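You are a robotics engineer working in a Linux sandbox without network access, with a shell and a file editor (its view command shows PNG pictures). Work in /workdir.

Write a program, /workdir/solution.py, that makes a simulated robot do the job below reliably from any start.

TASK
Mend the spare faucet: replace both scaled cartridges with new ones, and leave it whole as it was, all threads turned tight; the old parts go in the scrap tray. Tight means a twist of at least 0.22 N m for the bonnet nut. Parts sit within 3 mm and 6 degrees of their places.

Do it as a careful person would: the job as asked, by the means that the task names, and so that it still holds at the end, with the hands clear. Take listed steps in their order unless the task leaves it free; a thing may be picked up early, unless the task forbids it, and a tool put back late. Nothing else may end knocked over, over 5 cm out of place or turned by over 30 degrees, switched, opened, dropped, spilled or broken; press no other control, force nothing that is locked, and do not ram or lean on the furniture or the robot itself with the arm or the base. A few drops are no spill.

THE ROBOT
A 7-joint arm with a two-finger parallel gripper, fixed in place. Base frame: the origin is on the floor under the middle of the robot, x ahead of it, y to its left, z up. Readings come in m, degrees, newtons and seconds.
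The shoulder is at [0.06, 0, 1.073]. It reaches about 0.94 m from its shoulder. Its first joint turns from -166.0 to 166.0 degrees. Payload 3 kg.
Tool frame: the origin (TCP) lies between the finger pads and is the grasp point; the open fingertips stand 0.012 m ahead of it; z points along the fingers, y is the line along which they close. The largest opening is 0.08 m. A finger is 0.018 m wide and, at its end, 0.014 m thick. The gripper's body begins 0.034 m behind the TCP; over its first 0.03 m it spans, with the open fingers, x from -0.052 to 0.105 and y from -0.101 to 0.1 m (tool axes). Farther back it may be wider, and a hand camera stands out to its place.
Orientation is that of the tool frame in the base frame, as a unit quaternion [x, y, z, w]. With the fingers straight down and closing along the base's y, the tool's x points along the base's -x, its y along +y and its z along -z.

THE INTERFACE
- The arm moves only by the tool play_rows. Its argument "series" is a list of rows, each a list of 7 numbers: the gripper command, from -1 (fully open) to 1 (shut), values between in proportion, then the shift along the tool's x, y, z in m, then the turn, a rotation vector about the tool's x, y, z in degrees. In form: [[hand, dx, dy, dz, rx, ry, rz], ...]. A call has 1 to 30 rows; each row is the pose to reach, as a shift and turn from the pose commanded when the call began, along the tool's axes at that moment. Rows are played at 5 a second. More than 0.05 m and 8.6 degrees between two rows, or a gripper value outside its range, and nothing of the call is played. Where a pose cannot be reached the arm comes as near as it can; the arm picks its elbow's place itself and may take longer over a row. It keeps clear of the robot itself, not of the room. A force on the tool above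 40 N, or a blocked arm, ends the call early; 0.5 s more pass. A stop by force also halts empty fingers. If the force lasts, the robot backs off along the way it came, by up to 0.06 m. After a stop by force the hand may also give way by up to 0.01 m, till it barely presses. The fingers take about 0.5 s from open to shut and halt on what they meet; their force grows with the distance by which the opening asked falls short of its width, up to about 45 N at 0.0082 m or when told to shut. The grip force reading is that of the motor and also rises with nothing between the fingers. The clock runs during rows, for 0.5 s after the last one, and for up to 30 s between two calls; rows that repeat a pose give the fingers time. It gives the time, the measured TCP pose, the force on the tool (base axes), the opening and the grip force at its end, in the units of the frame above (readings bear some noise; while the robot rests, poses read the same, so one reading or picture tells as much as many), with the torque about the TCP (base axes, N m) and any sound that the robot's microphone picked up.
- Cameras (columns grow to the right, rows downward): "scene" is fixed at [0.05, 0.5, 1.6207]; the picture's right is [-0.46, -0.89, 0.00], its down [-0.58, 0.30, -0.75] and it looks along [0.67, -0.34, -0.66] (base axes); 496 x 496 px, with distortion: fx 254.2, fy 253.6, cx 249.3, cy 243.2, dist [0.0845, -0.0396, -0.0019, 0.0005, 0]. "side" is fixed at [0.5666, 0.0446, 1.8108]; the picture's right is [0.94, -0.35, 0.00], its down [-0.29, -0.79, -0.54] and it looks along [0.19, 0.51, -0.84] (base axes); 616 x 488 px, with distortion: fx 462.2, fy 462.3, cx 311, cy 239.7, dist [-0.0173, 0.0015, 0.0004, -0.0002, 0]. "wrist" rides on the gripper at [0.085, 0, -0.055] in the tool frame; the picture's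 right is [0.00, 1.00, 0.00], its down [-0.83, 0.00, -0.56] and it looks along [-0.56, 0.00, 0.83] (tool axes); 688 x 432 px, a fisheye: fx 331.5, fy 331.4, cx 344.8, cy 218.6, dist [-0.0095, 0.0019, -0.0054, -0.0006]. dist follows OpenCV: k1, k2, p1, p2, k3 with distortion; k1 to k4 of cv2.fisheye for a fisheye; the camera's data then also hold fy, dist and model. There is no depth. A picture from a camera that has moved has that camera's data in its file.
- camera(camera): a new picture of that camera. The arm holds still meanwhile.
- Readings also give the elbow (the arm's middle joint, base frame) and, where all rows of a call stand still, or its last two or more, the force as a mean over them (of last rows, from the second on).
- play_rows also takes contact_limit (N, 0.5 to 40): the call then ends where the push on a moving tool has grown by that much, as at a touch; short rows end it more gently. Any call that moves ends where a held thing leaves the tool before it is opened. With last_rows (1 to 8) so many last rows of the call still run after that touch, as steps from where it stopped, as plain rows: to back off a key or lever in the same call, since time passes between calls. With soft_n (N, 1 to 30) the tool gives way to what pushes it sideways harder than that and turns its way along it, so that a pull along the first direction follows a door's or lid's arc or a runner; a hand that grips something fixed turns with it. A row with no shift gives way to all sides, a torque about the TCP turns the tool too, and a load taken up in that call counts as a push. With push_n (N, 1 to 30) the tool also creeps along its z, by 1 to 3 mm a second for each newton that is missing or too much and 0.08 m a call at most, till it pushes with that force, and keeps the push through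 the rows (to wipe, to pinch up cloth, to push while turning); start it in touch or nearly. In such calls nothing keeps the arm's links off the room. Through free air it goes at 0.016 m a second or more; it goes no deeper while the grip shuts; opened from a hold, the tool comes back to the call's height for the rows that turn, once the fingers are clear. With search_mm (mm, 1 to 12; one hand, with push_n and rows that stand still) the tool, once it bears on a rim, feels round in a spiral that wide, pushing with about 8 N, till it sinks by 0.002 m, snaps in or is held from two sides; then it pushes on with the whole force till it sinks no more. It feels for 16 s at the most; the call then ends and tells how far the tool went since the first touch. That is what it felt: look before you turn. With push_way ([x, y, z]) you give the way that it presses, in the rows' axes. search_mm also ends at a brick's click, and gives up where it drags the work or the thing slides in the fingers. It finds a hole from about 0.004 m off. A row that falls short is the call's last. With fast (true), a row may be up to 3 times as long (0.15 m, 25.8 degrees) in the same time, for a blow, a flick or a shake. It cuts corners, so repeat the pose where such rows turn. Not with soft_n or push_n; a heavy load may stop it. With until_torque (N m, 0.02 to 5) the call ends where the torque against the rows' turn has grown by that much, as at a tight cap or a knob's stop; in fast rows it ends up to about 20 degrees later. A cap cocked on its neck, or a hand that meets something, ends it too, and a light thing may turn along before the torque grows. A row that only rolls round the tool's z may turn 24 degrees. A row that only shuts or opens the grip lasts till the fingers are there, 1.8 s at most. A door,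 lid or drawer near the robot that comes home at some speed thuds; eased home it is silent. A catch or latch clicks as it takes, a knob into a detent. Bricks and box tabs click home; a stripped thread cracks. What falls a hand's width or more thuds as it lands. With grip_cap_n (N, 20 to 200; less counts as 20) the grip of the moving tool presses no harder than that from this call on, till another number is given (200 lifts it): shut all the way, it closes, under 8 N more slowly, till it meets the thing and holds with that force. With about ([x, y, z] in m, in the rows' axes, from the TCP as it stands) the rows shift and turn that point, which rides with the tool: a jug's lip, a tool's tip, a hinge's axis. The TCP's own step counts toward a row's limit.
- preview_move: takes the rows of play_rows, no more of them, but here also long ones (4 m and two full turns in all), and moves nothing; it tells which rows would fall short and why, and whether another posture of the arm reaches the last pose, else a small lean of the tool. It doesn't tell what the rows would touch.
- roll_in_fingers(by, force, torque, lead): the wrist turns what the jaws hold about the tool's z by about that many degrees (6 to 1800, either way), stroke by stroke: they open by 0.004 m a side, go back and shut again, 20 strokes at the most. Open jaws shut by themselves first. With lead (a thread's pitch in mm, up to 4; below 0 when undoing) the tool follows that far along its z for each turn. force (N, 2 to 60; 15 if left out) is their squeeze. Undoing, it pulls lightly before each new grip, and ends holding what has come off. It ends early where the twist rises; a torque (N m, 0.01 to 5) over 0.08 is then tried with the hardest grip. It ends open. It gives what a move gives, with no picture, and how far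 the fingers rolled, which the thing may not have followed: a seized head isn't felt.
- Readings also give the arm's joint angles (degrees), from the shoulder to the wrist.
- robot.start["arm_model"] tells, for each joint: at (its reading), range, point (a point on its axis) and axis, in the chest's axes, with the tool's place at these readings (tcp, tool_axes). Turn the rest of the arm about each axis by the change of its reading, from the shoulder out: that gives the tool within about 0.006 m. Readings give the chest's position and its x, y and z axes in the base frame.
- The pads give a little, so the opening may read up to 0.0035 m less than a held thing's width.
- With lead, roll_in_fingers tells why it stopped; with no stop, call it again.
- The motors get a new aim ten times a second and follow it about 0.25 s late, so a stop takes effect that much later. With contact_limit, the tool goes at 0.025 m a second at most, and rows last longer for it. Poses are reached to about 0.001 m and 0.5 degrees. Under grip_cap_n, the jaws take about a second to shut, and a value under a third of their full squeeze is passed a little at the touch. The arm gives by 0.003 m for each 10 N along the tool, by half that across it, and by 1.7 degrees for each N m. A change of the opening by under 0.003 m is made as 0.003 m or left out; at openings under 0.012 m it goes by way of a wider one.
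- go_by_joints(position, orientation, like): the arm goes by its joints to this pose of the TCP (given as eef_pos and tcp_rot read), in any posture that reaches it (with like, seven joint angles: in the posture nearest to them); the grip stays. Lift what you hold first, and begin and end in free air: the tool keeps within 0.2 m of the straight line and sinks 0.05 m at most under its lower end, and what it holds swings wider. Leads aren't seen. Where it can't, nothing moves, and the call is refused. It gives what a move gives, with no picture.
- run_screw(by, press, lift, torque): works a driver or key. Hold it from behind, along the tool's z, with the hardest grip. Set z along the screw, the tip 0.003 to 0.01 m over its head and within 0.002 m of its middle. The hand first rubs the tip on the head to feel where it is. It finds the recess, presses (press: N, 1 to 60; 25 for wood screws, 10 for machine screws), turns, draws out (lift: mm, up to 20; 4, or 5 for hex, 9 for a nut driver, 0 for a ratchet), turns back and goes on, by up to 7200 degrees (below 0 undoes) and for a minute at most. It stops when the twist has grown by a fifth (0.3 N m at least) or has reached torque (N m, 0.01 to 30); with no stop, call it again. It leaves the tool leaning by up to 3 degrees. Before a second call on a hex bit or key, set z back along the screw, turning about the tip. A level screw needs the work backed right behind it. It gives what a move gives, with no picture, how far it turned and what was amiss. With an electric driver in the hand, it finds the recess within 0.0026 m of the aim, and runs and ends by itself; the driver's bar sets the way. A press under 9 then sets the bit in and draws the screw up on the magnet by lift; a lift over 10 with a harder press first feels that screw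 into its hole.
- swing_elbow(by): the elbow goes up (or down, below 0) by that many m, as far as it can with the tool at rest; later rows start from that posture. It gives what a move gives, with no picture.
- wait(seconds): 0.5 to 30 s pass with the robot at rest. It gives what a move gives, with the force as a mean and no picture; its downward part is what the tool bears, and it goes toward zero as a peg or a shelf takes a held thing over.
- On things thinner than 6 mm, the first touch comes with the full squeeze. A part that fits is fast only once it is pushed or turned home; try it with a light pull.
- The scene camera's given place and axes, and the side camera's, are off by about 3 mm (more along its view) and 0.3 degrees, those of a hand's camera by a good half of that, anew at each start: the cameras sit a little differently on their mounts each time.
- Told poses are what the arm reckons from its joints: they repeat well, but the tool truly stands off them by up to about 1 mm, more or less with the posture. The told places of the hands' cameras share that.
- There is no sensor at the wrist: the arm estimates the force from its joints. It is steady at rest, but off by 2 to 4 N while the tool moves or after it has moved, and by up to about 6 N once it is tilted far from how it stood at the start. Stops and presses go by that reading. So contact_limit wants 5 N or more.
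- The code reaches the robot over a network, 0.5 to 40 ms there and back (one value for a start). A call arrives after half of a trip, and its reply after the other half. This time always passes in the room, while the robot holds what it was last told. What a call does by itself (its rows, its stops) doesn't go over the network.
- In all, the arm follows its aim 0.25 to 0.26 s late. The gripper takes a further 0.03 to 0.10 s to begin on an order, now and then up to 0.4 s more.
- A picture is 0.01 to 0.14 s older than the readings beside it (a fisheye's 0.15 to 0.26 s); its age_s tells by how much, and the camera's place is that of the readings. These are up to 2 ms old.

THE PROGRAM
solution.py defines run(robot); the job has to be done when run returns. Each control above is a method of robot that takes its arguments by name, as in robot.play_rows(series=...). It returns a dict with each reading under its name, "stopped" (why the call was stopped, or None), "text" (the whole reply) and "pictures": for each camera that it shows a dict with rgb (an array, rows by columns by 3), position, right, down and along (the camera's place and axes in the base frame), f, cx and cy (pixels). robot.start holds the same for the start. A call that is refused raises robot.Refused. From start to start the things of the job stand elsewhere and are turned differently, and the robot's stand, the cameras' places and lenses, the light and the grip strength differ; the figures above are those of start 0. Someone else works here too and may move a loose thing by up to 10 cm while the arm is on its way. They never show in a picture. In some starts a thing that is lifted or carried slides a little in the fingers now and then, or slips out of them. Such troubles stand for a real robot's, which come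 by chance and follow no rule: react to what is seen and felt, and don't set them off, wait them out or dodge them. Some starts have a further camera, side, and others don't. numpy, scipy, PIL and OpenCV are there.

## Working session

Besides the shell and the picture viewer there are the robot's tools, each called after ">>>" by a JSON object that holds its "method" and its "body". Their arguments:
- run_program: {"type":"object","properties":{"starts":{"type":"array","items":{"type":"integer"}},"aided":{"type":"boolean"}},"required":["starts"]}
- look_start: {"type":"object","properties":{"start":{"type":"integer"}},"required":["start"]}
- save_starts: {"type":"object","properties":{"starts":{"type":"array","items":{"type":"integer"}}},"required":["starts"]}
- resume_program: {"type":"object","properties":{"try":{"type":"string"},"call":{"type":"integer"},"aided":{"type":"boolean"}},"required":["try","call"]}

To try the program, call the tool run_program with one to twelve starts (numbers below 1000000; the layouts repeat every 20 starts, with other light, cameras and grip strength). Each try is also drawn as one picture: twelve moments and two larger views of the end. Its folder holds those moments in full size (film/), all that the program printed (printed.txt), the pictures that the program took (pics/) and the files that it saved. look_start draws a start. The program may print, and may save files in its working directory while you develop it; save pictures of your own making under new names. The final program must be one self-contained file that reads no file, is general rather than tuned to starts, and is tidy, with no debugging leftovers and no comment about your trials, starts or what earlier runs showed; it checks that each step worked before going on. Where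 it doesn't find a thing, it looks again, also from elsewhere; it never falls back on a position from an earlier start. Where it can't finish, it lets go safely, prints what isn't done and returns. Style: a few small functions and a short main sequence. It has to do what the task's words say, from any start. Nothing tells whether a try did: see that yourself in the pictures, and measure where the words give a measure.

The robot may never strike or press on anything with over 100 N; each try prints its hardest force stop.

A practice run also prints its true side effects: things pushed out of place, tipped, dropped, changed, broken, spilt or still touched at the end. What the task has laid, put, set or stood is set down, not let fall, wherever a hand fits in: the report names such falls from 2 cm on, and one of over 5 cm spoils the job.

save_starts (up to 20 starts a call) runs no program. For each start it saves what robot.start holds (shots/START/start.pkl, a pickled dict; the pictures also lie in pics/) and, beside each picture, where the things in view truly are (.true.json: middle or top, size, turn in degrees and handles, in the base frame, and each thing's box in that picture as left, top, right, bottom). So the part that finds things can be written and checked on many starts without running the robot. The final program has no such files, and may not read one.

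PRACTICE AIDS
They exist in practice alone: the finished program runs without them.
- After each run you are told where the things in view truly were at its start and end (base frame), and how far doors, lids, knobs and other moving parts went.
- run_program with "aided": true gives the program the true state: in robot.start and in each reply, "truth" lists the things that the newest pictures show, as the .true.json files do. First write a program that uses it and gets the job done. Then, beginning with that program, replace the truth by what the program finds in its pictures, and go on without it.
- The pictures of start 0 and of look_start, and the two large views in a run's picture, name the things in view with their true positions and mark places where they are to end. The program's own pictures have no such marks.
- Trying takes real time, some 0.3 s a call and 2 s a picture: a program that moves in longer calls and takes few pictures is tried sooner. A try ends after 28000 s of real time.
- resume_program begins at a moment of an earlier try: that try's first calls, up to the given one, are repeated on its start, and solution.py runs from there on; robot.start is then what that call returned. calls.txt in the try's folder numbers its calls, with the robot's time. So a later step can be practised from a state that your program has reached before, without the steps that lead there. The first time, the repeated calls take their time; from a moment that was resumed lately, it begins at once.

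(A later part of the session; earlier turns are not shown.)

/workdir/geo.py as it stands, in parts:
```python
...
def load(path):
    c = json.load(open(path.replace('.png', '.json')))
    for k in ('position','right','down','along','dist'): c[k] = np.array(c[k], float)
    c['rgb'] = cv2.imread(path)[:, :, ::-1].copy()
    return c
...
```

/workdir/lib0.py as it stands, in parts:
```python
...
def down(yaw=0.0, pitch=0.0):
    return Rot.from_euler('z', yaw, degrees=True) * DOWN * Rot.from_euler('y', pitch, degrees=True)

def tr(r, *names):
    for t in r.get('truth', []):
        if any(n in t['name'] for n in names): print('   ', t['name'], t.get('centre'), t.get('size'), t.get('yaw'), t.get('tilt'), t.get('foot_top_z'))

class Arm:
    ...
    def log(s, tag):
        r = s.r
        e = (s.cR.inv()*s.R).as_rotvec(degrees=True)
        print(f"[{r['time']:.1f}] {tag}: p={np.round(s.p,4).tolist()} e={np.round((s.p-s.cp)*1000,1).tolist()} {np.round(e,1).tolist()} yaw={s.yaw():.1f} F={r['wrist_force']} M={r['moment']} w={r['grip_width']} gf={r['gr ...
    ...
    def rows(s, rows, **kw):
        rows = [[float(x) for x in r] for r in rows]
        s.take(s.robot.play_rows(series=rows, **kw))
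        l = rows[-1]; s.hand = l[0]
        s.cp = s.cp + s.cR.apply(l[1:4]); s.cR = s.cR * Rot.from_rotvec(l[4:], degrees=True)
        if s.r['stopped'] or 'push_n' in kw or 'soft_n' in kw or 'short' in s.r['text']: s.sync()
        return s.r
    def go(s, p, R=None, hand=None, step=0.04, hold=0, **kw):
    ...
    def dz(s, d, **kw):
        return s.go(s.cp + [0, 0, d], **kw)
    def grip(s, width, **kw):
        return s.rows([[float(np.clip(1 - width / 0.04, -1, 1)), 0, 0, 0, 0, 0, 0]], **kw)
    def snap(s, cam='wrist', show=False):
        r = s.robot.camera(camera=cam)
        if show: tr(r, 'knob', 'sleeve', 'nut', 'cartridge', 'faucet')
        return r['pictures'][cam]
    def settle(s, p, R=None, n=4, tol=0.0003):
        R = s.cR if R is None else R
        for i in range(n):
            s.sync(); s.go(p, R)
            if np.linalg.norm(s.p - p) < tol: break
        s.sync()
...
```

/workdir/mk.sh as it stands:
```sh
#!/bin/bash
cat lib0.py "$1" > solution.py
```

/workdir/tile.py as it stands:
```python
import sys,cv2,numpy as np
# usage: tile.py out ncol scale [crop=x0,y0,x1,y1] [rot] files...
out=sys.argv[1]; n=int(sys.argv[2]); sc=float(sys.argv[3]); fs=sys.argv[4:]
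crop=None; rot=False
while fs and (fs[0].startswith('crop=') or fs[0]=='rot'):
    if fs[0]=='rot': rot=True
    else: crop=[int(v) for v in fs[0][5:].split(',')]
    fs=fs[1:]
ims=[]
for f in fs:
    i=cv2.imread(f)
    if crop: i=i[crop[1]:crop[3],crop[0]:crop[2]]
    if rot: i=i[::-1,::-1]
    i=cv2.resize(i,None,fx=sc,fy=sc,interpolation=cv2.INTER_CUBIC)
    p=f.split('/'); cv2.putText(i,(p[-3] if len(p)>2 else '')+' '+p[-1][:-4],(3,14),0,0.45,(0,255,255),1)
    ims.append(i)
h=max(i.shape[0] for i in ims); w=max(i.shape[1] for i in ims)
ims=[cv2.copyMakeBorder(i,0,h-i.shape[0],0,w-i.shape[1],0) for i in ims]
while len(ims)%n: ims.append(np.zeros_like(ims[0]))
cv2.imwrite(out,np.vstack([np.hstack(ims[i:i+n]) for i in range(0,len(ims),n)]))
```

View /workdir/v/a.png

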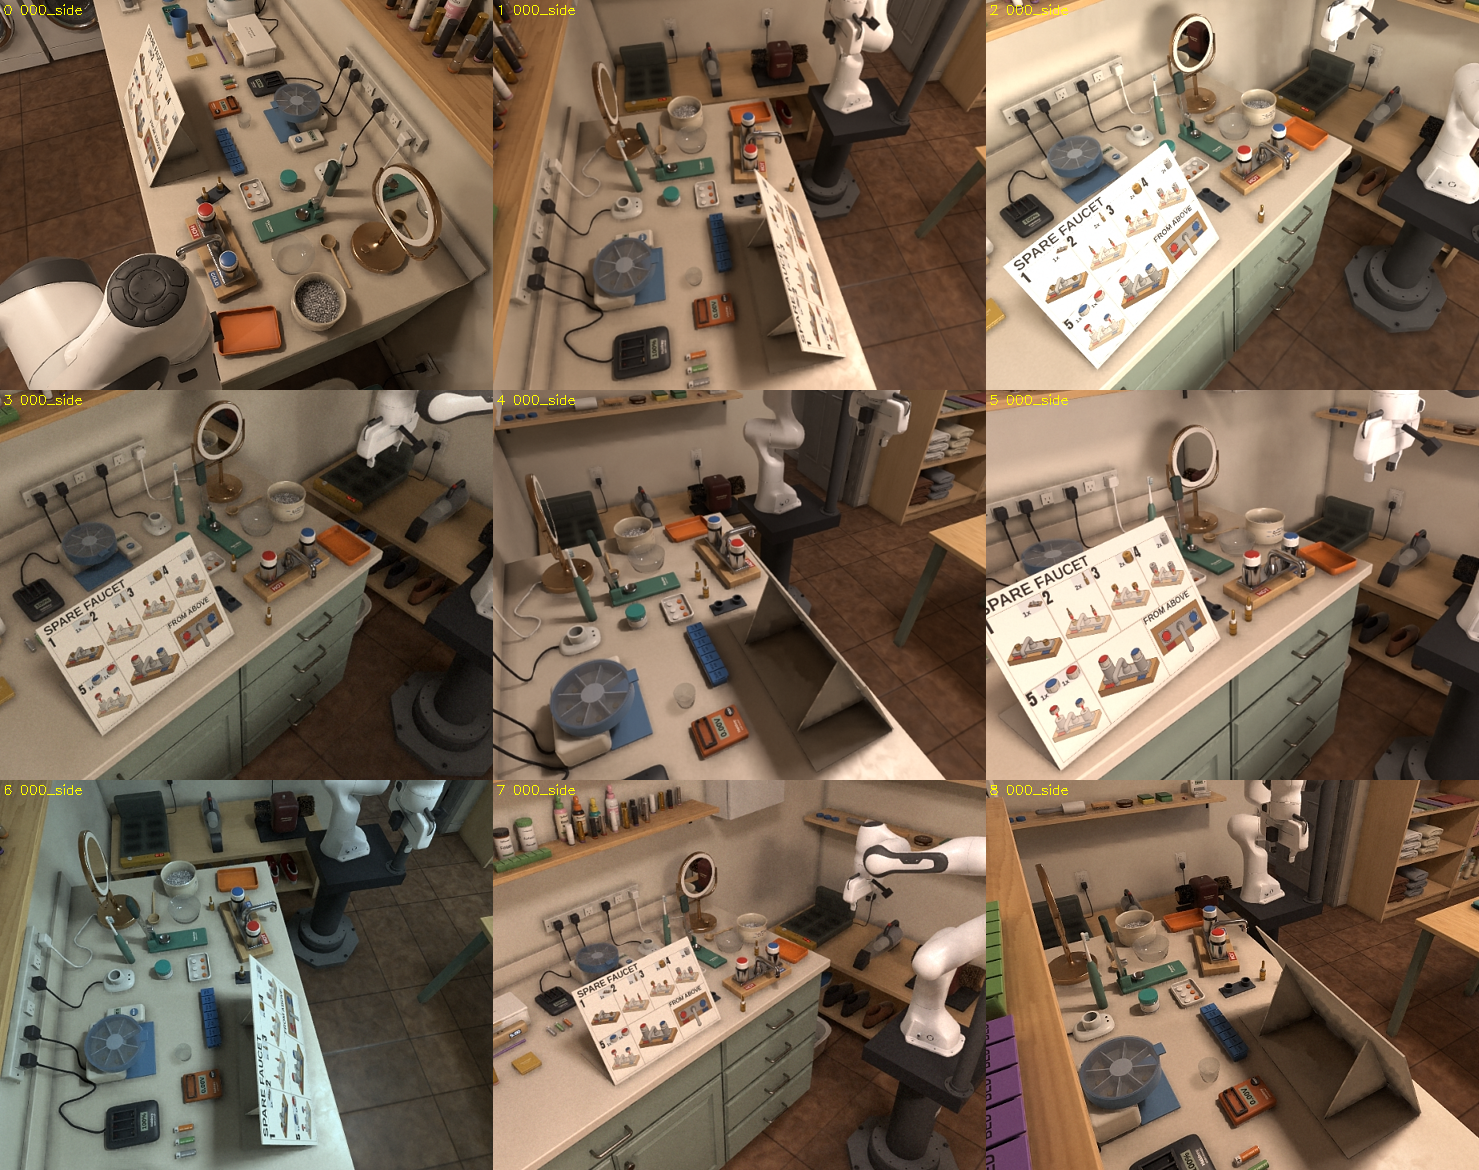

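View /workdir/v/b.png

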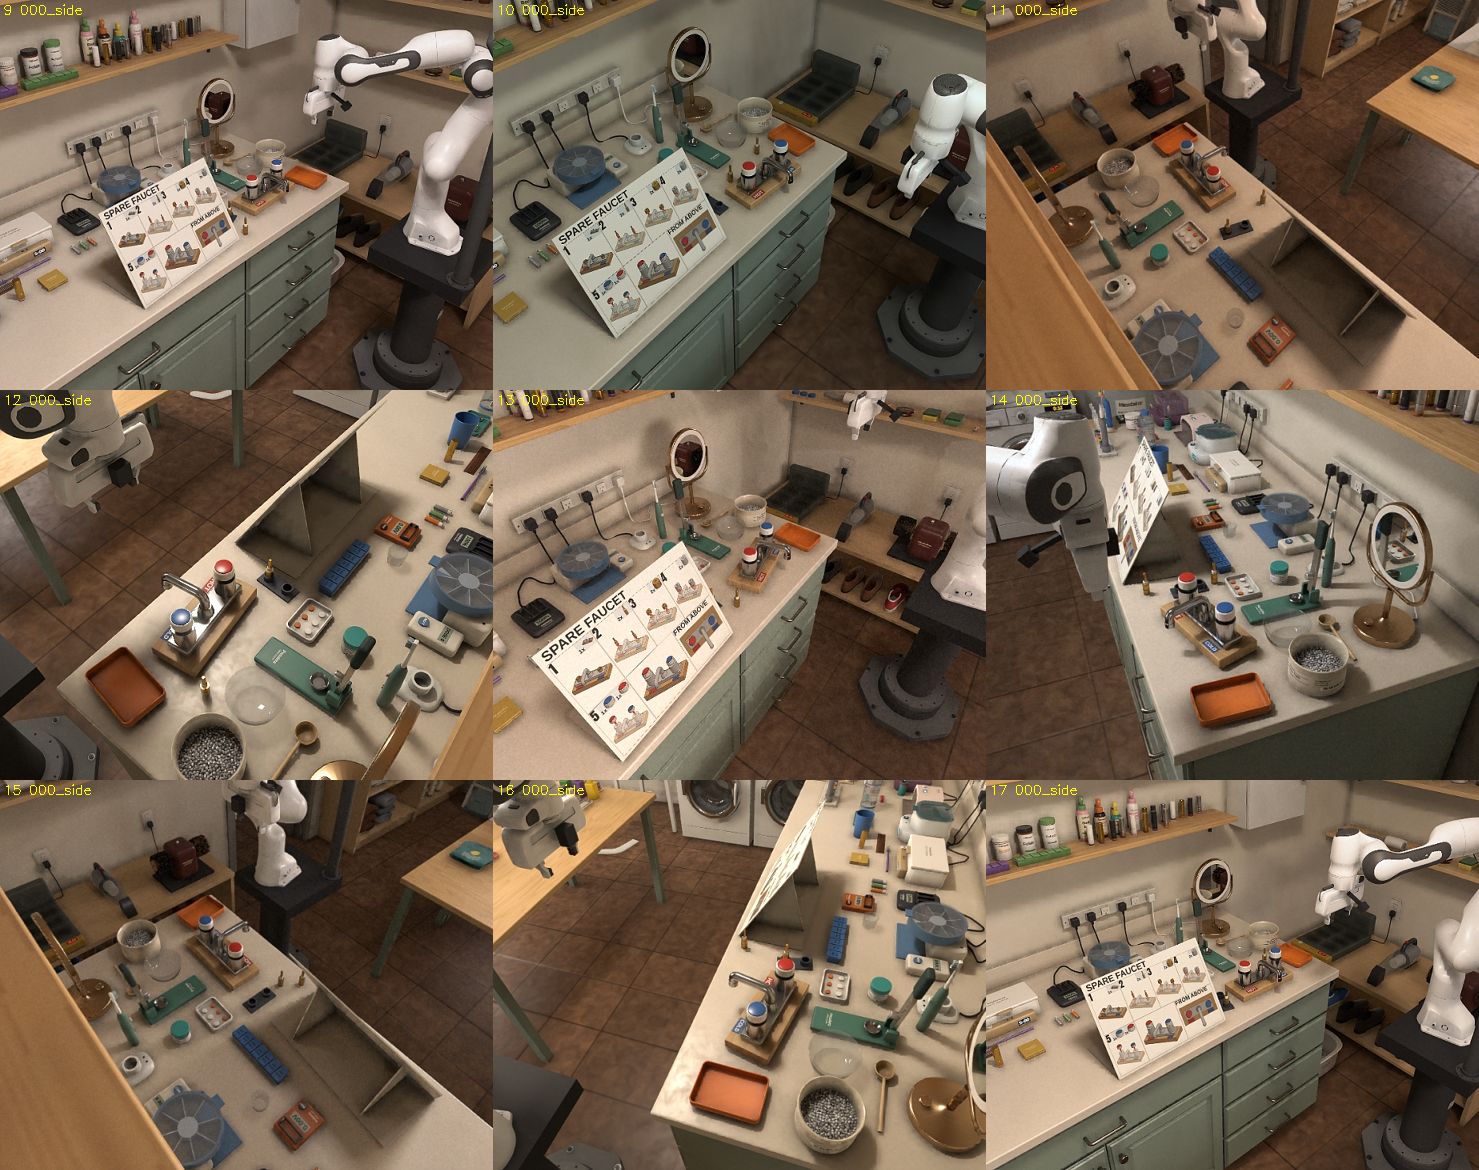

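```bash
cd /workdir; cat > truth.py <<'E'
import json,glob,numpy as np
def things(s):
    th={}
    for f in glob.glob(f'shots/{s}/pics/*.true.json'):
        for t in json.load(open(f))['things']:
            if 'centre' in t: th[(t['name'],tuple(t['centre']))]=t
    return list(th.values())
if __name__=='__main__':
  for s in range(20):
    o=[]; th=things(s)
    for n in ['cold knob','hot knob','brass','scrap','spare','salt']:
        for t in th:
            c=t['centre']
            if n in t['name']: o.append(f"{n[:4]} {c[0]:.3f},{c[1]:.3f}"+(f"{'H' if c[2]>0.897 else ''} r{np.hypot(c[0]-.06,c[1]):.2f}" if n=='brass' else '')+(f" y{t['yaw']:.0f}" if n in('scrap','spare') else ''))
    print(s,' | '.join(o), [t['name'] for t in th if not any(n in t['name'] for n in ['knob','brass','scrap','spare','sleeve','salt'])])
E
python3 truth.py; python3 - <<'E'
import pickle
s=pickle.load(open('/workdir/shots/0/start.pkl','rb'))
print(s['arm_model']); print(s['text']); print({k:v for k,v in s.items() if k not in('text','pictures','arm_model')})
E
```

```text
0 cold 0.641,0.385 | hot  0.629,0.534 | bras 0.648,0.632H r0.86 | bras 0.701,0.651H r0.91 | scra 0.636,0.237 y-103 | spar 0.606,0.457 y-86 | salt 0.818,0.235 []
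1 cold 0.557,0.283 | hot  0.580,0.432 | bras 0.587,0.596 r0.80 | bras 0.461,0.533 r0.67 | scra 0.520,0.154 y-88 | spar 0.539,0.362 y-99 []
2 cold 0.481,0.420 | hot  0.495,0.569 | bras 0.580,0.725 r0.89 | bras 0.351,0.663 r0.72 | scra 0.478,0.272 y-92 | spar 0.459,0.497 y-95 | salt 0.668,0.285 []
3 cold 0.504,0.418 | hot  0.512,0.568 | bras 0.408,0.665 r0.75 | bras 0.624,0.601 r0.82 | scra 0.467,0.284 y-93 | spar 0.478,0.494 y-93 []
4 cold 0.483,0.381 | hot  0.472,0.530 | bras 0.596,0.582 r0.79 | bras 0.591,0.500 r0.73 | spar 0.448,0.453 y-86 []
5 cold 0.515,0.324 | hot  0.522,0.474 | bras 0.455,0.560 r0.69 | bras 0.445,0.624 r0.73 | scra 0.477,0.185 y-102 | spar 0.489,0.400 y-93 []
6 cold 0.576,0.401 | hot  0.551,0.549 | bras 0.667,0.360 r0.71 | bras 0.607,0.659H r0.86 | spar 0.535,0.470 y-80 []
7 cold 0.579,0.228 | hot  0.594,0.377 | bras 0.502,0.469 r0.64 | bras 0.705,0.179 r0.67 | scra 0.626,0.087 y-86 | spar 0.557,0.305 y-96 []
8 cold 0.504,0.426 | hot  0.549,0.569 | bras 0.469,0.694 r0.81 | bras 0.421,0.735 r0.82 | scra 0.529,0.274 y-93 | spar 0.498,0.506 y-107 ['cartridge holder']
9 cold 0.553,0.294 | hot  0.543,0.443 | bras 0.546,0.557H r0.74 | bras 0.441,0.585 r0.70 | scra 0.510,0.157 y-82 | spar 0.518,0.367 y-86 | salt 0.718,0.135 ['glass blending bowl']
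10 cold 0.589,0.389 | hot  0.598,0.539 | bras 0.705,0.362 r0.74 | bras 0.683,0.527 r0.82 | spar 0.563,0.466 y-93 []
11 cold 0.618,0.368 | hot  0.628,0.518 | bras 0.530,0.648 r0.80 | bras 0.694,0.660H r0.92 | scra 0.574,0.223 y-89 | spar 0.593,0.445 y-94 []
12 cold 0.471,0.433 | hot  0.454,0.582 | bras 0.498,0.692H r0.82 | bras 0.570,0.381 r0.64 | scra 0.436,0.290 y-98 | spar 0.433,0.504 y-84 ['cartridge holder']
13 cold 0.643,0.388 | hot  0.608,0.534 | bras 0.631,0.695H r0.90 | bras 0.572,0.649 r0.83 | scra 0.596,0.243 y-91 | spar 0.596,0.454 y-77 []
14 cold 0.616,0.394 | hot  0.572,0.537 | bras 0.494,0.672 r0.80 | bras 0.679,0.653 r0.90 | scra 0.565,0.233 y-94 | spar 0.565,0.457 y-73 []
15 cold 0.591,0.269 | hot  0.592,0.419 | bras 0.517,0.544 r0.71 | bras 0.466,0.582 r0.71 | scra 0.517,0.126 y-84 | spar 0.561,0.344 y-90 []
16 cold 0.582,0.382 | hot  0.613,0.529 | bras 0.596,0.647H r0.84 | bras 0.468,0.678 r0.79 | spar 0.568,0.462 y-102 []
17 cold 0.551,0.384 | hot  0.556,0.534 | bras 0.526,0.644H r0.79 | bras 0.654,0.338 r0.68 | scra 0.608,0.229 y-86 | spar 0.524,0.460 y-92 []
18 cold 0.503,0.267 | hot  0.506,0.417 | bras 0.440,0.527 r0.65 | bras 0.623,0.443 r0.72 | spar 0.475,0.342 y-91 []
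19 cold 0.485,0.413 | hot  0.486,0.563 | bras 0.590,0.610 r0.81 | bras 0.535,0.643 r0.80 | scra 0.474,0.269 y-92 | spar 0.456,0.489 y-90 []
{'at': [18.88, -12.37, 1.79, 111.96, 0.38, 80.45, 20.56], 'range': [[-164.0, 164.0], [-99.0, 99.0], [-164.0, 164.0], [6.0, 174.0], [-164.0, 164.0], [-33.0, 179.0], [-209.0, 119.0]], 'point': [[0.06, 0.0, 0.0], [0.06, 0.0, 0.0], [-0.0041, -0.0219, 0.3087], [0.0713, 0.0066, 0.3263], [0.4385, 0.1449, 0.3437], [0.4385, 0.1449, 0.3437], [0.5208, 0.1757, 0.2366]], 'axis': [[0.0, 0.0, 1.0], [-0.3235, 0.9462, 0.0], [-0.2028, -0.0693, 0.9768], [-0.3522, 0.9359, -0.0067], [0.9232, 0.3462, -0.1666], [-0.3511, 0.9363, -0.0002], [-0.0006, -0.0004, -1.0]], 'slides': [False, False, False, False, False, False, False], 'tcp': [0.5208, 0.1757, 0.1366], 'tool_axes': [[-1.0, 0.0, 0.0006], [0.0, 1.0, -0.0004], [-0.0006, -0.0004, -1.0]]}
time: 0.0
eef_pos: [0.5208, 0.1756, 1.2096]
tcp_rot: [0.0, 1.0, 0.0, 0.0]
wrist_force: [-0.1, 0.1, 0.1]
moment: [0.0, -0.01, 0.01]
grip_width: 0.0799
gripper_force: 0.0
joint angles: [18.9, -12.4, 1.8, 112.0, 0.4, 80.4, 20.6]
elbow: [0.071, 0.0069, 1.3992]
chest position: [-0.0001, -0.0001, 1.0728]
chest axes: [[1.0, 0.0, 0.0], [0.0, 1.0, 0.0], [0.0, 0.0, 1.0]]
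{'stopped': None, 'time': 0.0, 'eef_pos': [0.5208, 0.1756, 1.2096], 'tcp_rot': [0.0, 1.0, 0.0, 0.0], 'wrist_force': [-0.1, 0.1, 0.1], 'moment': [0.0, -0.01, 0.01], 'grip_width': 0.0799, 'gripper_force': 0.0, 'joint angles': [18.9, -12.4, 1.8, 112.0, 0.4, 80.4, 20.6], 'elbow': [0.071, 0.0069, 1.3992], 'chest position': [-0.0001, -0.0001, 1.0728], 'chest axes': [[1.0, 0.0, 0.0], [0.0, 1.0, 0.0], [0.0, 0.0, 1.0]]}
```

```bash
cd /workdir; tail -30 runs/016_start18/printed.txt; tail -5 runs/016_start18/calls.txt; python3 - <<'E'
import pickle
for i in range(20):
    s=pickle.load(open(f'/workdir/shots/{i}/start.pkl','rb'))
    w=s['pictures']['wrist']
    print(i,s['chest position'],s['eef_pos'],w['rgb'].shape,round(w['f'],1),w['cx'],w['cy'],w['model'], [round(x,4) for x in w['position']], w['along'], w['rgb'].mean((0,1)).round())
E
```

```text
    trim sleeve [0.506, 0.416, 0.928] [0.048, 0.048, 0.044] -91.0 0 [0.906, 0.95]
    trim sleeve [0.593, 0.12, 0.882] [0.048, 0.048, 0.044] -90.0 0 [0.86, 0.904]
[388.0] at: p=[0.5935, 0.1194, 0.8959] e=[0.5, -0.6, -0.1] [-0.0, -0.5, -0.0] yaw=-0.1 F=[0.3, -2.7, 0.7] M=[0.37, -0.03, -0.01] w=0.0637 gf=0.1 
[389.4] grip: p=[0.5936, 0.1194, 0.8959] e=[0.6, -0.6, -0.1] [-0.0, -0.5, -0.0] yaw=-0.1 F=[0.4, -2.6, 0.7] M=[0.34, -0.03, 0.02] w=0.0479 gf=38.9 
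    trim sleeve [0.506, 0.416, 0.928] [0.048, 0.048, 0.044] -91.0 0 [0.906, 0.95]
    trim sleeve [0.592, 0.12, 1.013] [0.048, 0.048, 0.044] -90.0 0 [0.991, 1.035]
    trim sleeve [0.506, 0.416, 0.928] [0.048, 0.048, 0.044] -91.0 0 [0.906, 0.95]
    trim sleeve [0.504, 0.267, 1.004] [0.048, 0.048, 0.044] -90.0 0 [0.982, 1.026]
[398.6] on: p=[0.5037, 0.2662, 0.9502] e=[-0.8, -0.3, 0.2] [0.0, 0.0, 0.0] yaw=0.3 F=[0.2, -1.6, 1.3] M=[0.17, -0.02, 0.09] w=0.0479 gf=39.1 
    trim sleeve [0.506, 0.416, 0.928] [0.048, 0.048, 0.044] -91.0 0 [0.906, 0.95]
    trim sleeve [0.503, 0.266, 0.936] [0.048, 0.048, 0.044] -90.0 0 [0.914, 0.958]
[399.5] on: p=[0.5041, 0.2659, 0.9417] e=[-0.4, -0.6, 1.7] [-0.0, 0.1, -0.0] yaw=0.3 F=[0.0, -1.6, 5.4] M=[0.17, 0.06, 0.14] w=0.0479 gf=38.7 
    trim sleeve [0.506, 0.416, 0.928] [0.048, 0.048, 0.044] -91.0 0 [0.906, 0.95]
    trim sleeve [0.503, 0.266, 0.928] [0.048, 0.048, 0.044] -90.0 0 [0.906, 0.95]
    trim sleeve [0.506, 0.416, 0.928] [0.048, 0.048, 0.044] -91.0 0 [0.906, 0.95]
    trim sleeve [0.503, 0.266, 0.928] [0.048, 0.048, 0.044] -90.0 0 [0.906, 0.95]
[406.9] at: p=[0.5984, 0.2403, 0.9152] e=[0.0, 0.0, 0.0] [0.0, 0.0, 0.0] yaw=59.9 F=[0.0, -2.6, 1.4] M=[0.23, -0.08, -0.07] w=0.064 gf=0.1 stopped in row 2: the force on the tool changed by as much as was asked; the commanded pose now lies on the row's line, as far along as the tool got
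443 401.4 s camera
444 403.6 s play_rows
445 404.5 s play_rows
446 404.6 s camera
447 406.9 s play_rows
0 [-0.0001, -0.0001, 1.0728] [0.5208, 0.1756, 1.2096] (432, 688, 3) 331.5 344.8 218.6 fisheye [np.float64(0.4364), np.float64(0.1757), np.float64(1.2636)] [ 5.62e-01 -5.00e-04 -8.27e-01] [108.  90.  71.]
1 [0.0, 0.0001, 1.0731] [0.2825, 0.279, 1.1998] (432, 688, 3) 331.5 344.8 218.6 fisheye [np.float64(0.198), np.float64(0.2789), np.float64(1.2539)] [ 0.5617 -0.0014 -0.8273] [112.  97.  80.]
2 [0.0, -0.0001, 1.0729] [0.4051, 0.267, 1.228] (432, 688, 3) 331.5 344.8 218.6 fisheye [np.float64(0.3206), np.float64(0.2666), np.float64(1.2818)] [ 5.621e-01  6.000e-04 -8.270e-01] [120. 104.  86.]
3 [-0.0, 0.0002, 1.073] [0.4094, 0.2604, 1.2182] (432, 688, 3) 331.5 344.8 218.6 fisheye [np.float64(0.325), np.float64(0.2603), np.float64(1.272)] [ 0.5617 -0.0018 -0.8274] [95. 81. 65.]
4 [-0.0001, 0.0001, 1.0729] [0.0342, 0.5216, 1.2207] (432, 688, 3) 331.5 344.8 218.6 fisheye [np.float64(-0.0505), np.float64(0.5212), np.float64(1.2746)] [ 0.5626  0.0019 -0.8267] [113.  94.  78.]
5 [-0.0, -0.0001, 1.0732] [0.2895, 0.3356, 1.2134] (432, 688, 3) 331.5 344.8 218.6 fisheye [np.float64(0.2049), np.float64(0.3356), np.float64(1.2672)] [ 5.624e-01  6.000e-04 -8.269e-01] [107.  91.  77.]
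6 [-0.0001, 0.0001, 1.0731] [0.0863, 0.432, 1.1546] (432, 688, 3) 331.5 344.8 218.6 fisheye [np.float64(0.0016), np.float64(0.4323), np.float64(1.2087)] [ 5.604e-01  3.000e-04 -8.282e-01] [101.  88.  72.]
7 [0.0, 0.0001, 1.0729] [0.3768, -0.0097, 1.1414] (432, 688, 3) 331.5 344.8 218.6 fisheye [np.float64(0.2926), np.float64(-0.0102), np.float64(1.1955)] [ 0.5603  0.0037 -0.8283] [105.  87.  71.]
8 [0.0001, -0.0001, 1.0728] [0.277, 0.4866, 1.1435] (432, 688, 3) 331.5 344.8 218.6 fisheye [np.float64(0.1926), np.float64(0.4866), np.float64(1.1976)] [ 0.5621  0.0012 -0.827 ] [118. 103.  86.]
9 [0.0002, 0.0, 1.0732] [0.4295, 0.195, 1.174] (432, 688, 3) 331.5 344.8 218.6 fisheye [np.float64(0.3448), np.float64(0.1948), np.float64(1.2282)] [ 5.625e-01 -8.000e-04 -8.268e-01] [115.  97.  83.]
10 [-0.0, 0.0, 1.0731] [0.126, 0.4558, 1.1342] (432, 688, 3) 331.5 344.8 218.6 fisheye [np.float64(0.0413), np.float64(0.4558), np.float64(1.1881)] [ 5.620e-01  1.000e-04 -8.271e-01] [81. 70. 56.]
11 [0.0001, 0.0001, 1.073] [0.4479, 0.2201, 1.2233] (432, 688, 3) 331.5 344.8 218.6 fisheye [np.float64(0.3635), np.float64(0.22), np.float64(1.2775)] [ 5.626e-01 -6.000e-04 -8.268e-01] [109.  91.  75.]
12 [-0.0002, 0.0, 1.073] [0.2753, 0.4882, 1.1551] (432, 688, 3) 331.5 344.8 218.6 fisheye [np.float64(0.191), np.float64(0.4881), np.float64(1.2091)] [ 5.607e-01  1.000e-04 -8.280e-01] [133. 116.  97.]
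13 [-0.0002, 0.0001, 1.073] [0.4968, 0.0786, 1.2366] (432, 688, 3) 331.5 344.8 218.6 fisheye [np.float64(0.4121), np.float64(0.0786), np.float64(1.2907)] [ 0.5624 -0.0018 -0.8269] [102.  88.  72.]
14 [-0.0, 0.0001, 1.073] [0.345, 0.3243, 1.1746] (432, 688, 3) 331.5 344.8 218.6 fisheye [np.float64(0.2605), np.float64(0.3242), np.float64(1.2283)] [ 5.622e-01 -3.000e-04 -8.270e-01] [109.  98.  84.]
15 [0.0001, 0.0, 1.073] [0.4034, 0.2623, 1.236] (432, 688, 3) 331.5 344.8 218.6 fisheye [np.float64(0.319), np.float64(0.2623), np.float64(1.2902)] [ 0.563  -0.0021 -0.8264] [99. 82. 67.]
16 [0.0001, -0.0001, 1.0728] [0.1093, 0.4894, 1.1942] (432, 688, 3) 331.5 344.8 218.6 fisheye [np.float64(0.0248), np.float64(0.4894), np.float64(1.248)] [ 5.623e-01 -4.000e-04 -8.269e-01] [109.  94.  76.]
17 [-0.0001, 0.0, 1.073] [0.3298, 0.3277, 1.1875] (432, 688, 3) 331.5 344.8 218.6 fisheye [np.float64(0.2454), np.float64(0.3275), np.float64(1.2416)] [ 5.622e-01  7.000e-04 -8.270e-01] [110. 102.  84.]
18 [-0.0001, 0.0001, 1.073] [0.2576, 0.3808, 1.2055] (432, 688, 3) 331.5 344.8 218.6 fisheye [np.float64(0.1731), np.float64(0.3808), np.float64(1.2597)] [ 5.623e-01 -8.000e-04 -8.269e-01] [96. 83. 68.]
19 [-0.0001, -0.0, 1.0729] [0.3321, 0.2017, 1.1815] (432, 688, 3) 331.5 344.8 218.6 fisheye [np.float64(0.2478), np.float64(0.2019), np.float64(1.2355)] [ 0.5617 -0.0012 -0.8274] [106.  86.  67.]
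```

```bash
cd /workdir; cat > e14.py <<'E'

def run(robot):
    a = Arm(robot)
    a.dz(0.1); a.go([0.598, 0.24, 1.02], down(180)); r = robot.camera(camera='wrist'); tr(r, 'knob', 'sleeve')
    k = [t for t in r['truth'] if 'cold knob' in t['name']][0]['centre']
    a.settle(np.array([k[0], k[1], 0.92]), down(180)); a.snap()
    a.go([k[0], k[1], 0.882], contact_limit=6); a.log('at'); a.grip(0); a.log('grip'); a.t('cold knob')
    a.dz(0.13); a.t('cold knob')
    a.go([0.503, 0.2665, 1.015], down(180))
    for dx in (0.004, 0.003, 0.002, 0.001):
        a.settle(np.array([0.503 + dx, 0.2665, 1.005]), down(180)); a.t('cold knob')
        a.go([0.503 + dx, 0.2665, 0.965], contact_limit=6); a.log('on %s' % dx); a.t('cold knob')
        a.dz(0.02)
E
./mk.sh e14.py
```

```text
(no output)
```

>>> {"method": "resume_program", "body": {"try": "016_start18", "call": 447, "aided": true}}

```text
start 18: the program ran to its end; ended at 438 s after 40 calls; force stops 0; side effects: fc knob cold is still touched; picture: runs/017_start18/film.png
truly, at the start (base frame, m): spare faucet middle [0.475, 0.342, 0.919], turned -91.0 degrees; brass cartridge middle [0.44, 0.527, 0.894], turned 126.0 degrees; trim sleeve middle [0.506, 0.417, 0.928], turned -91.0 degrees; brass cartridge middle [0.623, 0.443, 0.894], turned -165.0 degrees; trim sleeve middle [0.503, 0.267, 0.928], turned -91.0 degrees; hot knob middle [0.506, 0.417, 0.968], turned -91.0 degrees; cold knob middle [0.503, 0.267, 0.968], turned -91.0 degrees; scrap tray top [0.47, 0.13, 0.864], turned -80.0 degrees
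truly, at the end (base frame, m): spare faucet middle [0.475, 0.342, 0.919], turned -91.0 degrees; brass cartridge middle [0.503, 0.267, 0.94], turned 123.0 degrees; trim sleeve middle [0.506, 0.416, 0.928], turned -91.0 degrees; brass cartridge middle [0.623, 0.443, 0.894], turned -165.0 degrees; trim sleeve middle [0.503, 0.266, 0.928], turned -90.0 degrees; hot knob middle [0.507, 0.416, 0.968], turned -91.0 degrees; cold knob middle [0.504, 0.267, 0.988], turned -92.0 degrees; scaled cartridge middle [0.47, 0.13, 0.898], turned -91.0 degrees; scrap tray top [0.47, 0.13, 0.864], turned -80.0 degrees; scrap tray middle [0.47, 0.13, 0.872], turned -80.0 degrees; glass blending bowl middle [0.712, 0.272, 0.885], turned -90.0 degrees; salt crock middle [0.72, 0.135, 0.898], turned -90.0 degrees; top right bench drawer middle [0.566, 0.346, 0.714], slid to 0.0 (shut 0.0, open 0.359); vitamin tablet middle [0.676, 0.474, 0.867], turned -90.0 degrees; tablet press middle [0.75, 0.38, 0.886], turned -90.0 degrees; cartridge holder middle [0.555, 0.545, 0.871], turned -90.0 degrees
truly, parts that move: top right bench drawer slides from 0 (shut) to 359 (open) mm: 0 at the start, 0 to 0 on the way, 0 at the end; mirror dimmer turns from 0 (shut) to 120 (open) degrees: 0 at the start, 0 to 0 on the way, 0 at the end; tablet press lever turns from 0 (shut) to 95 (open) degrees: 95 at the start, 95 to 95 on the way, 95 at the end
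eeve [0.503, 0.266, 0.928] [0.048, 0.048, 0.044] -90.0 0 [0.906, 0.95]
    hot knob [0.507, 0.416, 0.968] [0.044, 0.044, 0.034] -91.0 0 [0.951, 0.985]
    cold knob [0.598, 0.24, 0.877] [0.044, 0.044, 0.034] -91.0 0 [0.86, 0.894]
[417.2] at: p=[0.5981, 0.2401, 0.8814] e=[0.1, 0.1, -0.6] [0.1, -0.0, -0.0] yaw=179.9 F=[0.3, -0.5, 1.6] M=[0.09, 0.05, 0.08] w=0.0799 gf=0.1 
[418.9] grip: p=[0.598, 0.2401, 0.8812] e=[0.0, 0.1, -0.8] [0.0, 0.0, 0.0] yaw=179.9 F=[0.3, -0.4, 1.6] M=[0.06, 0.06, 0.07] w=0.0439 gf=38.9 
    cold knob [0.598, 0.24, 0.877] [0.044, 0.044, 0.034] -92.0 0 [0.86, 0.894]
    cold knob [0.598, 0.24, 1.008] [0.044, 0.044, 0.034] -92.0 0 [0.991, 1.025]
    cold knob [0.507, 0.267, 1.0] [0.044, 0.044, 0.034] -92.0 0 [0.983, 1.018]
[425.7] on 0.004: p=[0.507, 0.2674, 0.9952] e=[0.0, 0.0, 0.0] [0.0, 0.0, 0.0] yaw=179.9 F=[0.6, -1.1, 2.2] M=[0.11, -0.02, 0.1] w=0.0439 gf=38.9 stopped in row 1: the force on the tool changed by as much as was asked; the commanded pose now lies on the row's line, as far along as the tool got
    cold knob [0.507, 0.267, 0.991] [0.044, 0.044, 0.034] -92.0 0 [0.974, 1.008]
    cold knob [0.507, 0.267, 1.0] [0.044, 0.044, 0.034] -92.0 1 [0.983, 1.018]
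[430.8] on 0.003: p=[0.5059, 0.2668, 0.9937] e=[0.0, 0.0, 0.0] [0.0, 0.0, 0.0] yaw=179.9 F=[0.4, -2.4, 0.6] M=[0.24, 0.06, -0.03] w=0.0439 gf=39.1 stopped in row 1: the force on the tool changed by as much as was asked; the commanded pose now lies on the row's line, as far along as the tool got
    cold knob [0.506, 0.267, 0.99] [0.044, 0.044, 0.034] -92.0 1 [0.972, 1.007]
    cold knob [0.505, 0.267, 1.001] [0.044, 0.044, 0.034] -92.0 0 [0.983, 1.018]
[433.8] on 0.002: p=[0.5044, 0.267, 0.9919] e=[0.0, 0.0, 0.0] [0.0, 0.0, 0.0] yaw=179.9 F=[-3.4, -1.4, 4.3] M=[0.05, 0.14, -0.11] w=0.0439 gf=39.5 stopped in row 1: the force on the tool changed by as much as was asked; the commanded pose now lies on the row's line, as far along as the tool got
    cold knob [0.505, 0.267, 0.988] [0.044, 0.044, 0.034] -92.0 1 [0.971, 1.005]
    cold knob [0.504, 0.267, 1.001] [0.044, 0.044, 0.034] -92.0 1 [0.983, 1.018]
[437.7] on 0.001: p=[0.5036, 0.2669, 0.973] e=[0.0, 0.0, 0.0] [0.0, 0.0, 0.0] yaw=179.9 F=[-2.7, -3.0, 3.5] M=[0.31, -0.07, 0.04] w=0.0439 gf=39.0 stopped in row 2: the force on the tool changed by as much as was asked; the commanded pose now lies on the row's line, as far along as the tool got
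    cold knob [0.504, 0.267, 0.969] [0.044, 0.044, 0.034] -92.0 1 [0.951, 0.986]
```

```bash
cd /workdir; tail -3 runs/017_start18/calls.txt; cat > e15.py <<'E'

def run(robot):
    a = Arm(robot)
    a.go([0.5036, 0.2669, 0.965], contact_limit=6); a.log('on'); a.t('cold knob')
    for i in range(3):
        a.dz(-0.002, hold=2); a.log('push'); a.t('cold knob')
    for i in range(8):
        a.dz(0.002, hold=2); a.log('pull'); a.t('cold knob')
    a.dz(0.02)
    a.settle(np.array([0.503 + 0.0025, 0.2665, 1.005]), down(180)); a.t('cold knob')
    a.go([0.503 + 0.0025, 0.2665, 0.965], contact_limit=15); a.log('on'); a.t('cold knob')
    a.rows([[1,0,0,0,0,0,0]]*10, push_n=15, search_mm=4); a.log('search'); a.t('cold knob')
    a.grip(0.064); a.t('cold knob'); a.dz(0.05); a.t('cold knob', 'faucet')
E
./mk.sh e15.py
```

```text
485 437.7 s play_rows
486 437.7 s camera
487 438.5 s play_rows
```

>>> {"method": "resume_program", "body": {"try": "017_start18", "call": 487, "aided": true}}

```text
start 18: the program ran to its end; ended at 470 s after 38 calls; force stops 0; side effects: none; picture: runs/018_start18/film.png
truly, at the start (base frame, m): spare faucet middle [0.475, 0.342, 0.919], turned -91.0 degrees; brass cartridge middle [0.44, 0.527, 0.894], turned 126.0 degrees; trim sleeve middle [0.506, 0.417, 0.928], turned -91.0 degrees; brass cartridge middle [0.623, 0.443, 0.894], turned -165.0 degrees; trim sleeve middle [0.503, 0.267, 0.928], turned -91.0 degrees; hot knob middle [0.506, 0.417, 0.968], turned -91.0 degrees; cold knob middle [0.503, 0.267, 0.968], turned -91.0 degrees; scrap tray top [0.47, 0.13, 0.864], turned -80.0 degrees
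truly, at the end (base frame, m): spare faucet middle [0.473, 0.342, 0.919], turned -93.0 degrees; trim sleeve middle [0.506, 0.416, 0.928], turned -93.0 degrees; brass cartridge middle [0.623, 0.443, 0.894], turned -165.0 degrees; trim sleeve middle [0.499, 0.266, 0.928], turned -91.0 degrees; hot knob middle [0.506, 0.416, 0.968], turned -93.0 degrees; cold knob middle [0.499, 0.266, 0.969], turned -91.0 degrees; scaled cartridge middle [0.47, 0.13, 0.898], turned -91.0 degrees; scrap tray top [0.47, 0.13, 0.864], turned -80.0 degrees; scrap tray middle [0.47, 0.13, 0.872], turned -80.0 degrees; glass blending bowl middle [0.712, 0.272, 0.885], turned -90.0 degrees; salt crock middle [0.72, 0.135, 0.898], turned -90.0 degrees; vitamin tablet middle [0.676, 0.474, 0.867], turned -90.0 degrees; tablet press middle [0.75, 0.38, 0.886], turned -90.0 degrees; cartridge holder middle [0.555, 0.545, 0.871], turned -90.0 degrees; top right bench drawer middle [0.566, 0.346, 0.714], slid to 0.0 (shut 0.0, open 0.359); calcium tablet middle [0.704, 0.474, 0.867], turned -90.0 degrees
truly, parts that move: top right bench drawer slides from 0 (shut) to 359 (open) mm: 0 at the start, 0 to 0 on the way, 0 at the end; tablet press lever turns from 0 (shut) to 95 (open) degrees: 95 at the start, 95 to 95 on the way, 95 at the end
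] -92.0 1 [0.951, 0.986]
[447.3] pull: p=[0.5036, 0.2666, 0.9732] e=[0.0, -0.1, 0.0] [0.0, 0.0, 0.0] yaw=179.9 F=[0.1, -1.5, 2.1] M=[0.1, -0.01, 0.04] w=0.0439 gf=39.9 
    cold knob [0.504, 0.267, 0.969] [0.044, 0.044, 0.034] -92.0 1 [0.952, 0.986]
[448.4] pull: p=[0.5037, 0.2666, 0.9743] e=[0.1, -0.1, -0.9] [-0.0, -0.1, -0.0] yaw=179.9 F=[0.3, -1.0, 0.5] M=[0.17, -0.05, 0.01] w=0.0439 gf=39.6 
    cold knob [0.504, 0.267, 0.97] [0.044, 0.044, 0.034] -92.0 1 [0.953, 0.988]
[449.6] pull: p=[0.5036, 0.2668, 0.976] e=[0.0, 0.1, -1.2] [-0.0, -0.1, -0.0] yaw=179.9 F=[-0.2, -1.4, 0.3] M=[0.26, -0.11, -0.06] w=0.0439 gf=38.9 
    cold knob [0.504, 0.267, 0.972] [0.044, 0.044, 0.034] -92.0 1 [0.955, 0.989]
[450.8] pull: p=[0.5032, 0.2665, 0.9787] e=[-0.4, -0.2, -0.5] [-0.0, -0.1, -0.0] yaw=179.9 F=[0.2, -2.2, 0.1] M=[0.21, 0.03, -0.09] w=0.0439 gf=38.8 
    cold knob [0.503, 0.267, 0.975] [0.044, 0.044, 0.034] -92.0 1 [0.957, 0.992]
[451.9] pull: p=[0.5035, 0.2667, 0.9804] e=[-0.1, 0.0, -0.8] [-0.0, -0.1, -0.0] yaw=179.9 F=[0.6, -2.1, -0.3] M=[0.25, 0.08, 0.0] w=0.0439 gf=38.8 
    cold knob [0.503, 0.267, 0.976] [0.044, 0.044, 0.034] -92.0 1 [0.959, 0.994]
[453.1] pull: p=[0.5032, 0.2668, 0.9824] e=[-0.4, 0.1, -0.8] [-0.0, -0.1, -0.0] yaw=179.9 F=[0.7, -2.2, -0.3] M=[0.28, 0.13, -0.03] w=0.0439 gf=39.4 
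    cold knob [0.503, 0.267, 0.978] [0.044, 0.044, 0.034] -92.0 1 [0.961, 0.996]
    cold knob [0.505, 0.267, 1.001] [0.044, 0.044, 0.034] -92.0 0 [0.984, 1.018]
[459.0] on: p=[0.5041, 0.2667, 0.973] e=[0.0, 0.0, 0.0] [0.0, 0.0, 0.0] yaw=179.9 F=[-5.3, -2.4, 3.1] M=[0.22, -0.14, 0.0] w=0.0439 gf=39.0 stopped in row 2: the force on the tool changed by as much as was asked; the commanded pose now lies on the row's line, as far along as the tool got
    cold knob [0.504, 0.267, 0.969] [0.044, 0.044, 0.034] -92.0 1 [0.952, 0.986]
[467.7] search: p=[0.4996, 0.2663, 0.973] e=[0.0, 0.0, 0.0] [0.0, 0.0, 0.0] yaw=-179.9 F=[-1.0, -1.9, 2.7] M=[0.19, 0.03, -0.03] w=0.0439 gf=39.5 the tool went since the first touch: [-0.0045, -0.0003, 0.0001] | stopped in row 10: it sank and bears again, or is held from two sides; the commanded pose is now the measured one
    cold knob [0.5, 0.266, 0.969] [0.044, 0.044, 0.034] -92.0 1 [0.952, 0.986]
    cold knob [0.499, 0.266, 0.969] [0.044, 0.044, 0.034] -91.0 0 [0.952, 0.986]
    spare faucet [0.473, 0.342, 0.919] [0.25, 0.169, 0.118] -93.0 0 [0.86, 0.978]
    cold knob [0.499, 0.266, 0.969] [0.044, 0.044, 0.034] -91.0 0 [0.952, 0.986]
```

```bash
cd /workdir; cat runs/018_start18/printed.txt
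```

```text
[440.2] on: p=[0.5036, 0.2667, 0.9732] e=[0.0, 0.0, 0.0] [0.0, 0.0, 0.0] yaw=179.9 F=[0.3, -1.7, 2.6] M=[0.12, -0.03, -0.02] w=0.0439 gf=39.2 stopped in row 1: the force on the tool changed by as much as was asked; the commanded pose now lies on the row's line, as far along as the tool got
    cold knob [0.504, 0.267, 0.969] [0.044, 0.044, 0.034] -92.0 1 [0.952, 0.986]
[441.4] push: p=[0.5036, 0.2667, 0.9731] e=[0.0, 0.0, 1.9] [0.0, 0.1, 0.0] yaw=179.9 F=[-0.4, -2.0, 5.6] M=[0.11, -0.04, 0.03] w=0.0439 gf=39.2 
    cold knob [0.504, 0.267, 0.969] [0.044, 0.044, 0.034] -92.0 1 [0.951, 0.986]
[442.6] push: p=[0.5037, 0.2667, 0.9729] e=[0.1, 0.0, 3.7] [0.0, 0.2, 0.0] yaw=179.9 F=[-1.7, -2.7, 10.1] M=[0.11, -0.03, 0.05] w=0.0439 gf=38.8 
    cold knob [0.504, 0.267, 0.969] [0.044, 0.044, 0.034] -92.0 1 [0.951, 0.986]
[443.8] push: p=[0.5038, 0.2667, 0.9728] e=[0.2, 0.0, 5.6] [0.0, 0.2, 0.0] yaw=179.9 F=[-3.0, -3.4, 14.6] M=[0.08, 0.01, 0.04] w=0.0439 gf=39.0 
    cold knob [0.504, 0.267, 0.969] [0.044, 0.044, 0.034] -92.0 1 [0.951, 0.986]
[444.9] pull: p=[0.5038, 0.2667, 0.9729] e=[0.2, 0.0, 3.7] [0.0, 0.2, 0.0] yaw=179.9 F=[-2.3, -2.9, 10.7] M=[0.1, -0.02, 0.04] w=0.0439 gf=39.1 
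    cold knob [0.504, 0.267, 0.969] [0.044, 0.044, 0.034] -92.0 1 [0.951, 0.986]
[446.1] pull: p=[0.5037, 0.2666, 0.973] e=[0.1, -0.1, 1.8] [0.0, 0.1, 0.0] yaw=179.9 F=[-1.2, -2.2, 6.3] M=[0.09, -0.04, 0.03] w=0.0439 gf=39.0 
    cold knob [0.504, 0.267, 0.969] [0.044, 0.044, 0.034] -92.0 1 [0.951, 0.986]
[447.3] pull: p=[0.5036, 0.2666, 0.9732] e=[0.0, -0.1, 0.0] [0.0, 0.0, 0.0] yaw=179.9 F=[0.1, -1.5, 2.1] M=[0.1, -0.01, 0.04] w=0.0439 gf=39.9 
    cold knob [0.504, 0.267, 0.969] [0.044, 0.044, 0.034] -92.0 1 [0.952, 0.986]
[448.4] pull: p=[0.5037, 0.2666, 0.9743] e=[0.1, -0.1, -0.9] [-0.0, -0.1, -0.0] yaw=179.9 F=[0.3, -1.0, 0.5] M=[0.17, -0.05, 0.01] w=0.0439 gf=39.6 
    cold knob [0.504, 0.267, 0.97] [0.044, 0.044, 0.034] -92.0 1 [0.953, 0.988]
[449.6] pull: p=[0.5036, 0.2668, 0.976] e=[0.0, 0.1, -1.2] [-0.0, -0.1, -0.0] yaw=179.9 F=[-0.2, -1.4, 0.3] M=[0.26, -0.11, -0.06] w=0.0439 gf=38.9 
    cold knob [0.504, 0.267, 0.972] [0.044, 0.044, 0.034] -92.0 1 [0.955, 0.989]
[450.8] pull: p=[0.5032, 0.2665, 0.9787] e=[-0.4, -0.2, -0.5] [-0.0, -0.1, -0.0] yaw=179.9 F=[0.2, -2.2, 0.1] M=[0.21, 0.03, -0.09] w=0.0439 gf=38.8 
    cold knob [0.503, 0.267, 0.975] [0.044, 0.044, 0.034] -92.0 1 [0.957, 0.992]
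[451.9] pull: p=[0.5035, 0.2667, 0.9804] e=[-0.1, 0.0, -0.8] [-0.0, -0.1, -0.0] yaw=179.9 F=[0.6, -2.1, -0.3] M=[0.25, 0.08, 0.0] w=0.0439 gf=38.8 
    cold knob [0.503, 0.267, 0.976] [0.044, 0.044, 0.034] -92.0 1 [0.959, 0.994]
[453.1] pull: p=[0.5032, 0.2668, 0.9824] e=[-0.4, 0.1, -0.8] [-0.0, -0.1, -0.0] yaw=179.9 F=[0.7, -2.2, -0.3] M=[0.28, 0.13, -0.03] w=0.0439 gf=39.4 
    cold knob [0.503, 0.267, 0.978] [0.044, 0.044, 0.034] -92.0 1 [0.961, 0.996]
    cold knob [0.505, 0.267, 1.001] [0.044, 0.044, 0.034] -92.0 0 [0.984, 1.018]
[459.0] on: p=[0.5041, 0.2667, 0.973] e=[0.0, 0.0, 0.0] [0.0, 0.0, 0.0] yaw=179.9 F=[-5.3, -2.4, 3.1] M=[0.22, -0.14, 0.0] w=0.0439 gf=39.0 stopped in row 2: the force on the tool changed by as much as was asked; the commanded pose now lies on the row's line, as far along as the tool got
    cold knob [0.504, 0.267, 0.969] [0.044, 0.044, 0.034] -92.0 1 [0.952, 0.986]
[467.7] search: p=[0.4996, 0.2663, 0.973] e=[0.0, 0.0, 0.0] [0.0, 0.0, 0.0] yaw=-179.9 F=[-1.0, -1.9, 2.7] M=[0.19, 0.03, -0.03] w=0.0439 gf=39.5 the tool went since the first touch: [-0.0045, -0.0003, 0.0001] | stopped in row 10: it sank and bears again, or is held from two sides; the commanded pose is now the measured one
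    cold knob [0.5, 0.266, 0.969] [0.044, 0.044, 0.034] -92.0 1 [0.952, 0.986]
    cold knob [0.499, 0.266, 0.969] [0.044, 0.044, 0.034] -91.0 0 [0.952, 0.986]
    spare faucet [0.473, 0.342, 0.919] [0.25, 0.169, 0.118] -93.0 0 [0.86, 0.978]
    cold knob [0.499, 0.266, 0.969] [0.044, 0.044, 0.034] -91.0 0 [0.952, 0.986]
```

```bash
cd /workdir; for d in runs/0*; do echo $d $(ls $d/pics/*wrist.png 2>/dev/null | wc -l); done; ls runs/017_start18/pics | head -20; python3 tile.py v/a.png 3 0.9 $(ls runs/017_start18/pics/*wrist.png | head -9)
```

```text
runs/002_start0 8
runs/003_start18 9
runs/004_start18 6
runs/005_start18 10
runs/006_start18 13
runs/007_start18 5
runs/008_start18 8
runs/009_start18 14
runs/010_start18 14
runs/011_start18 11
runs/012_start18 8
runs/013_start18 10
runs/014_start18 5
runs/015_start18 5
runs/016_start18 9
runs/017_start18 12
runs/018_start18 17
506_wrist.json
506_wrist.png
511_wrist.json
511_wrist.png
514_wrist.json
514_wrist.png
517_wrist.json
517_wrist.png
523_wrist.json
523_wrist.png
525_wrist.json
525_wrist.png
531_wrist.json
531_wrist.png
533_wrist.json
533_wrist.png
536_wrist.json
536_wrist.png
538_wrist.json
538_wrist.png
```

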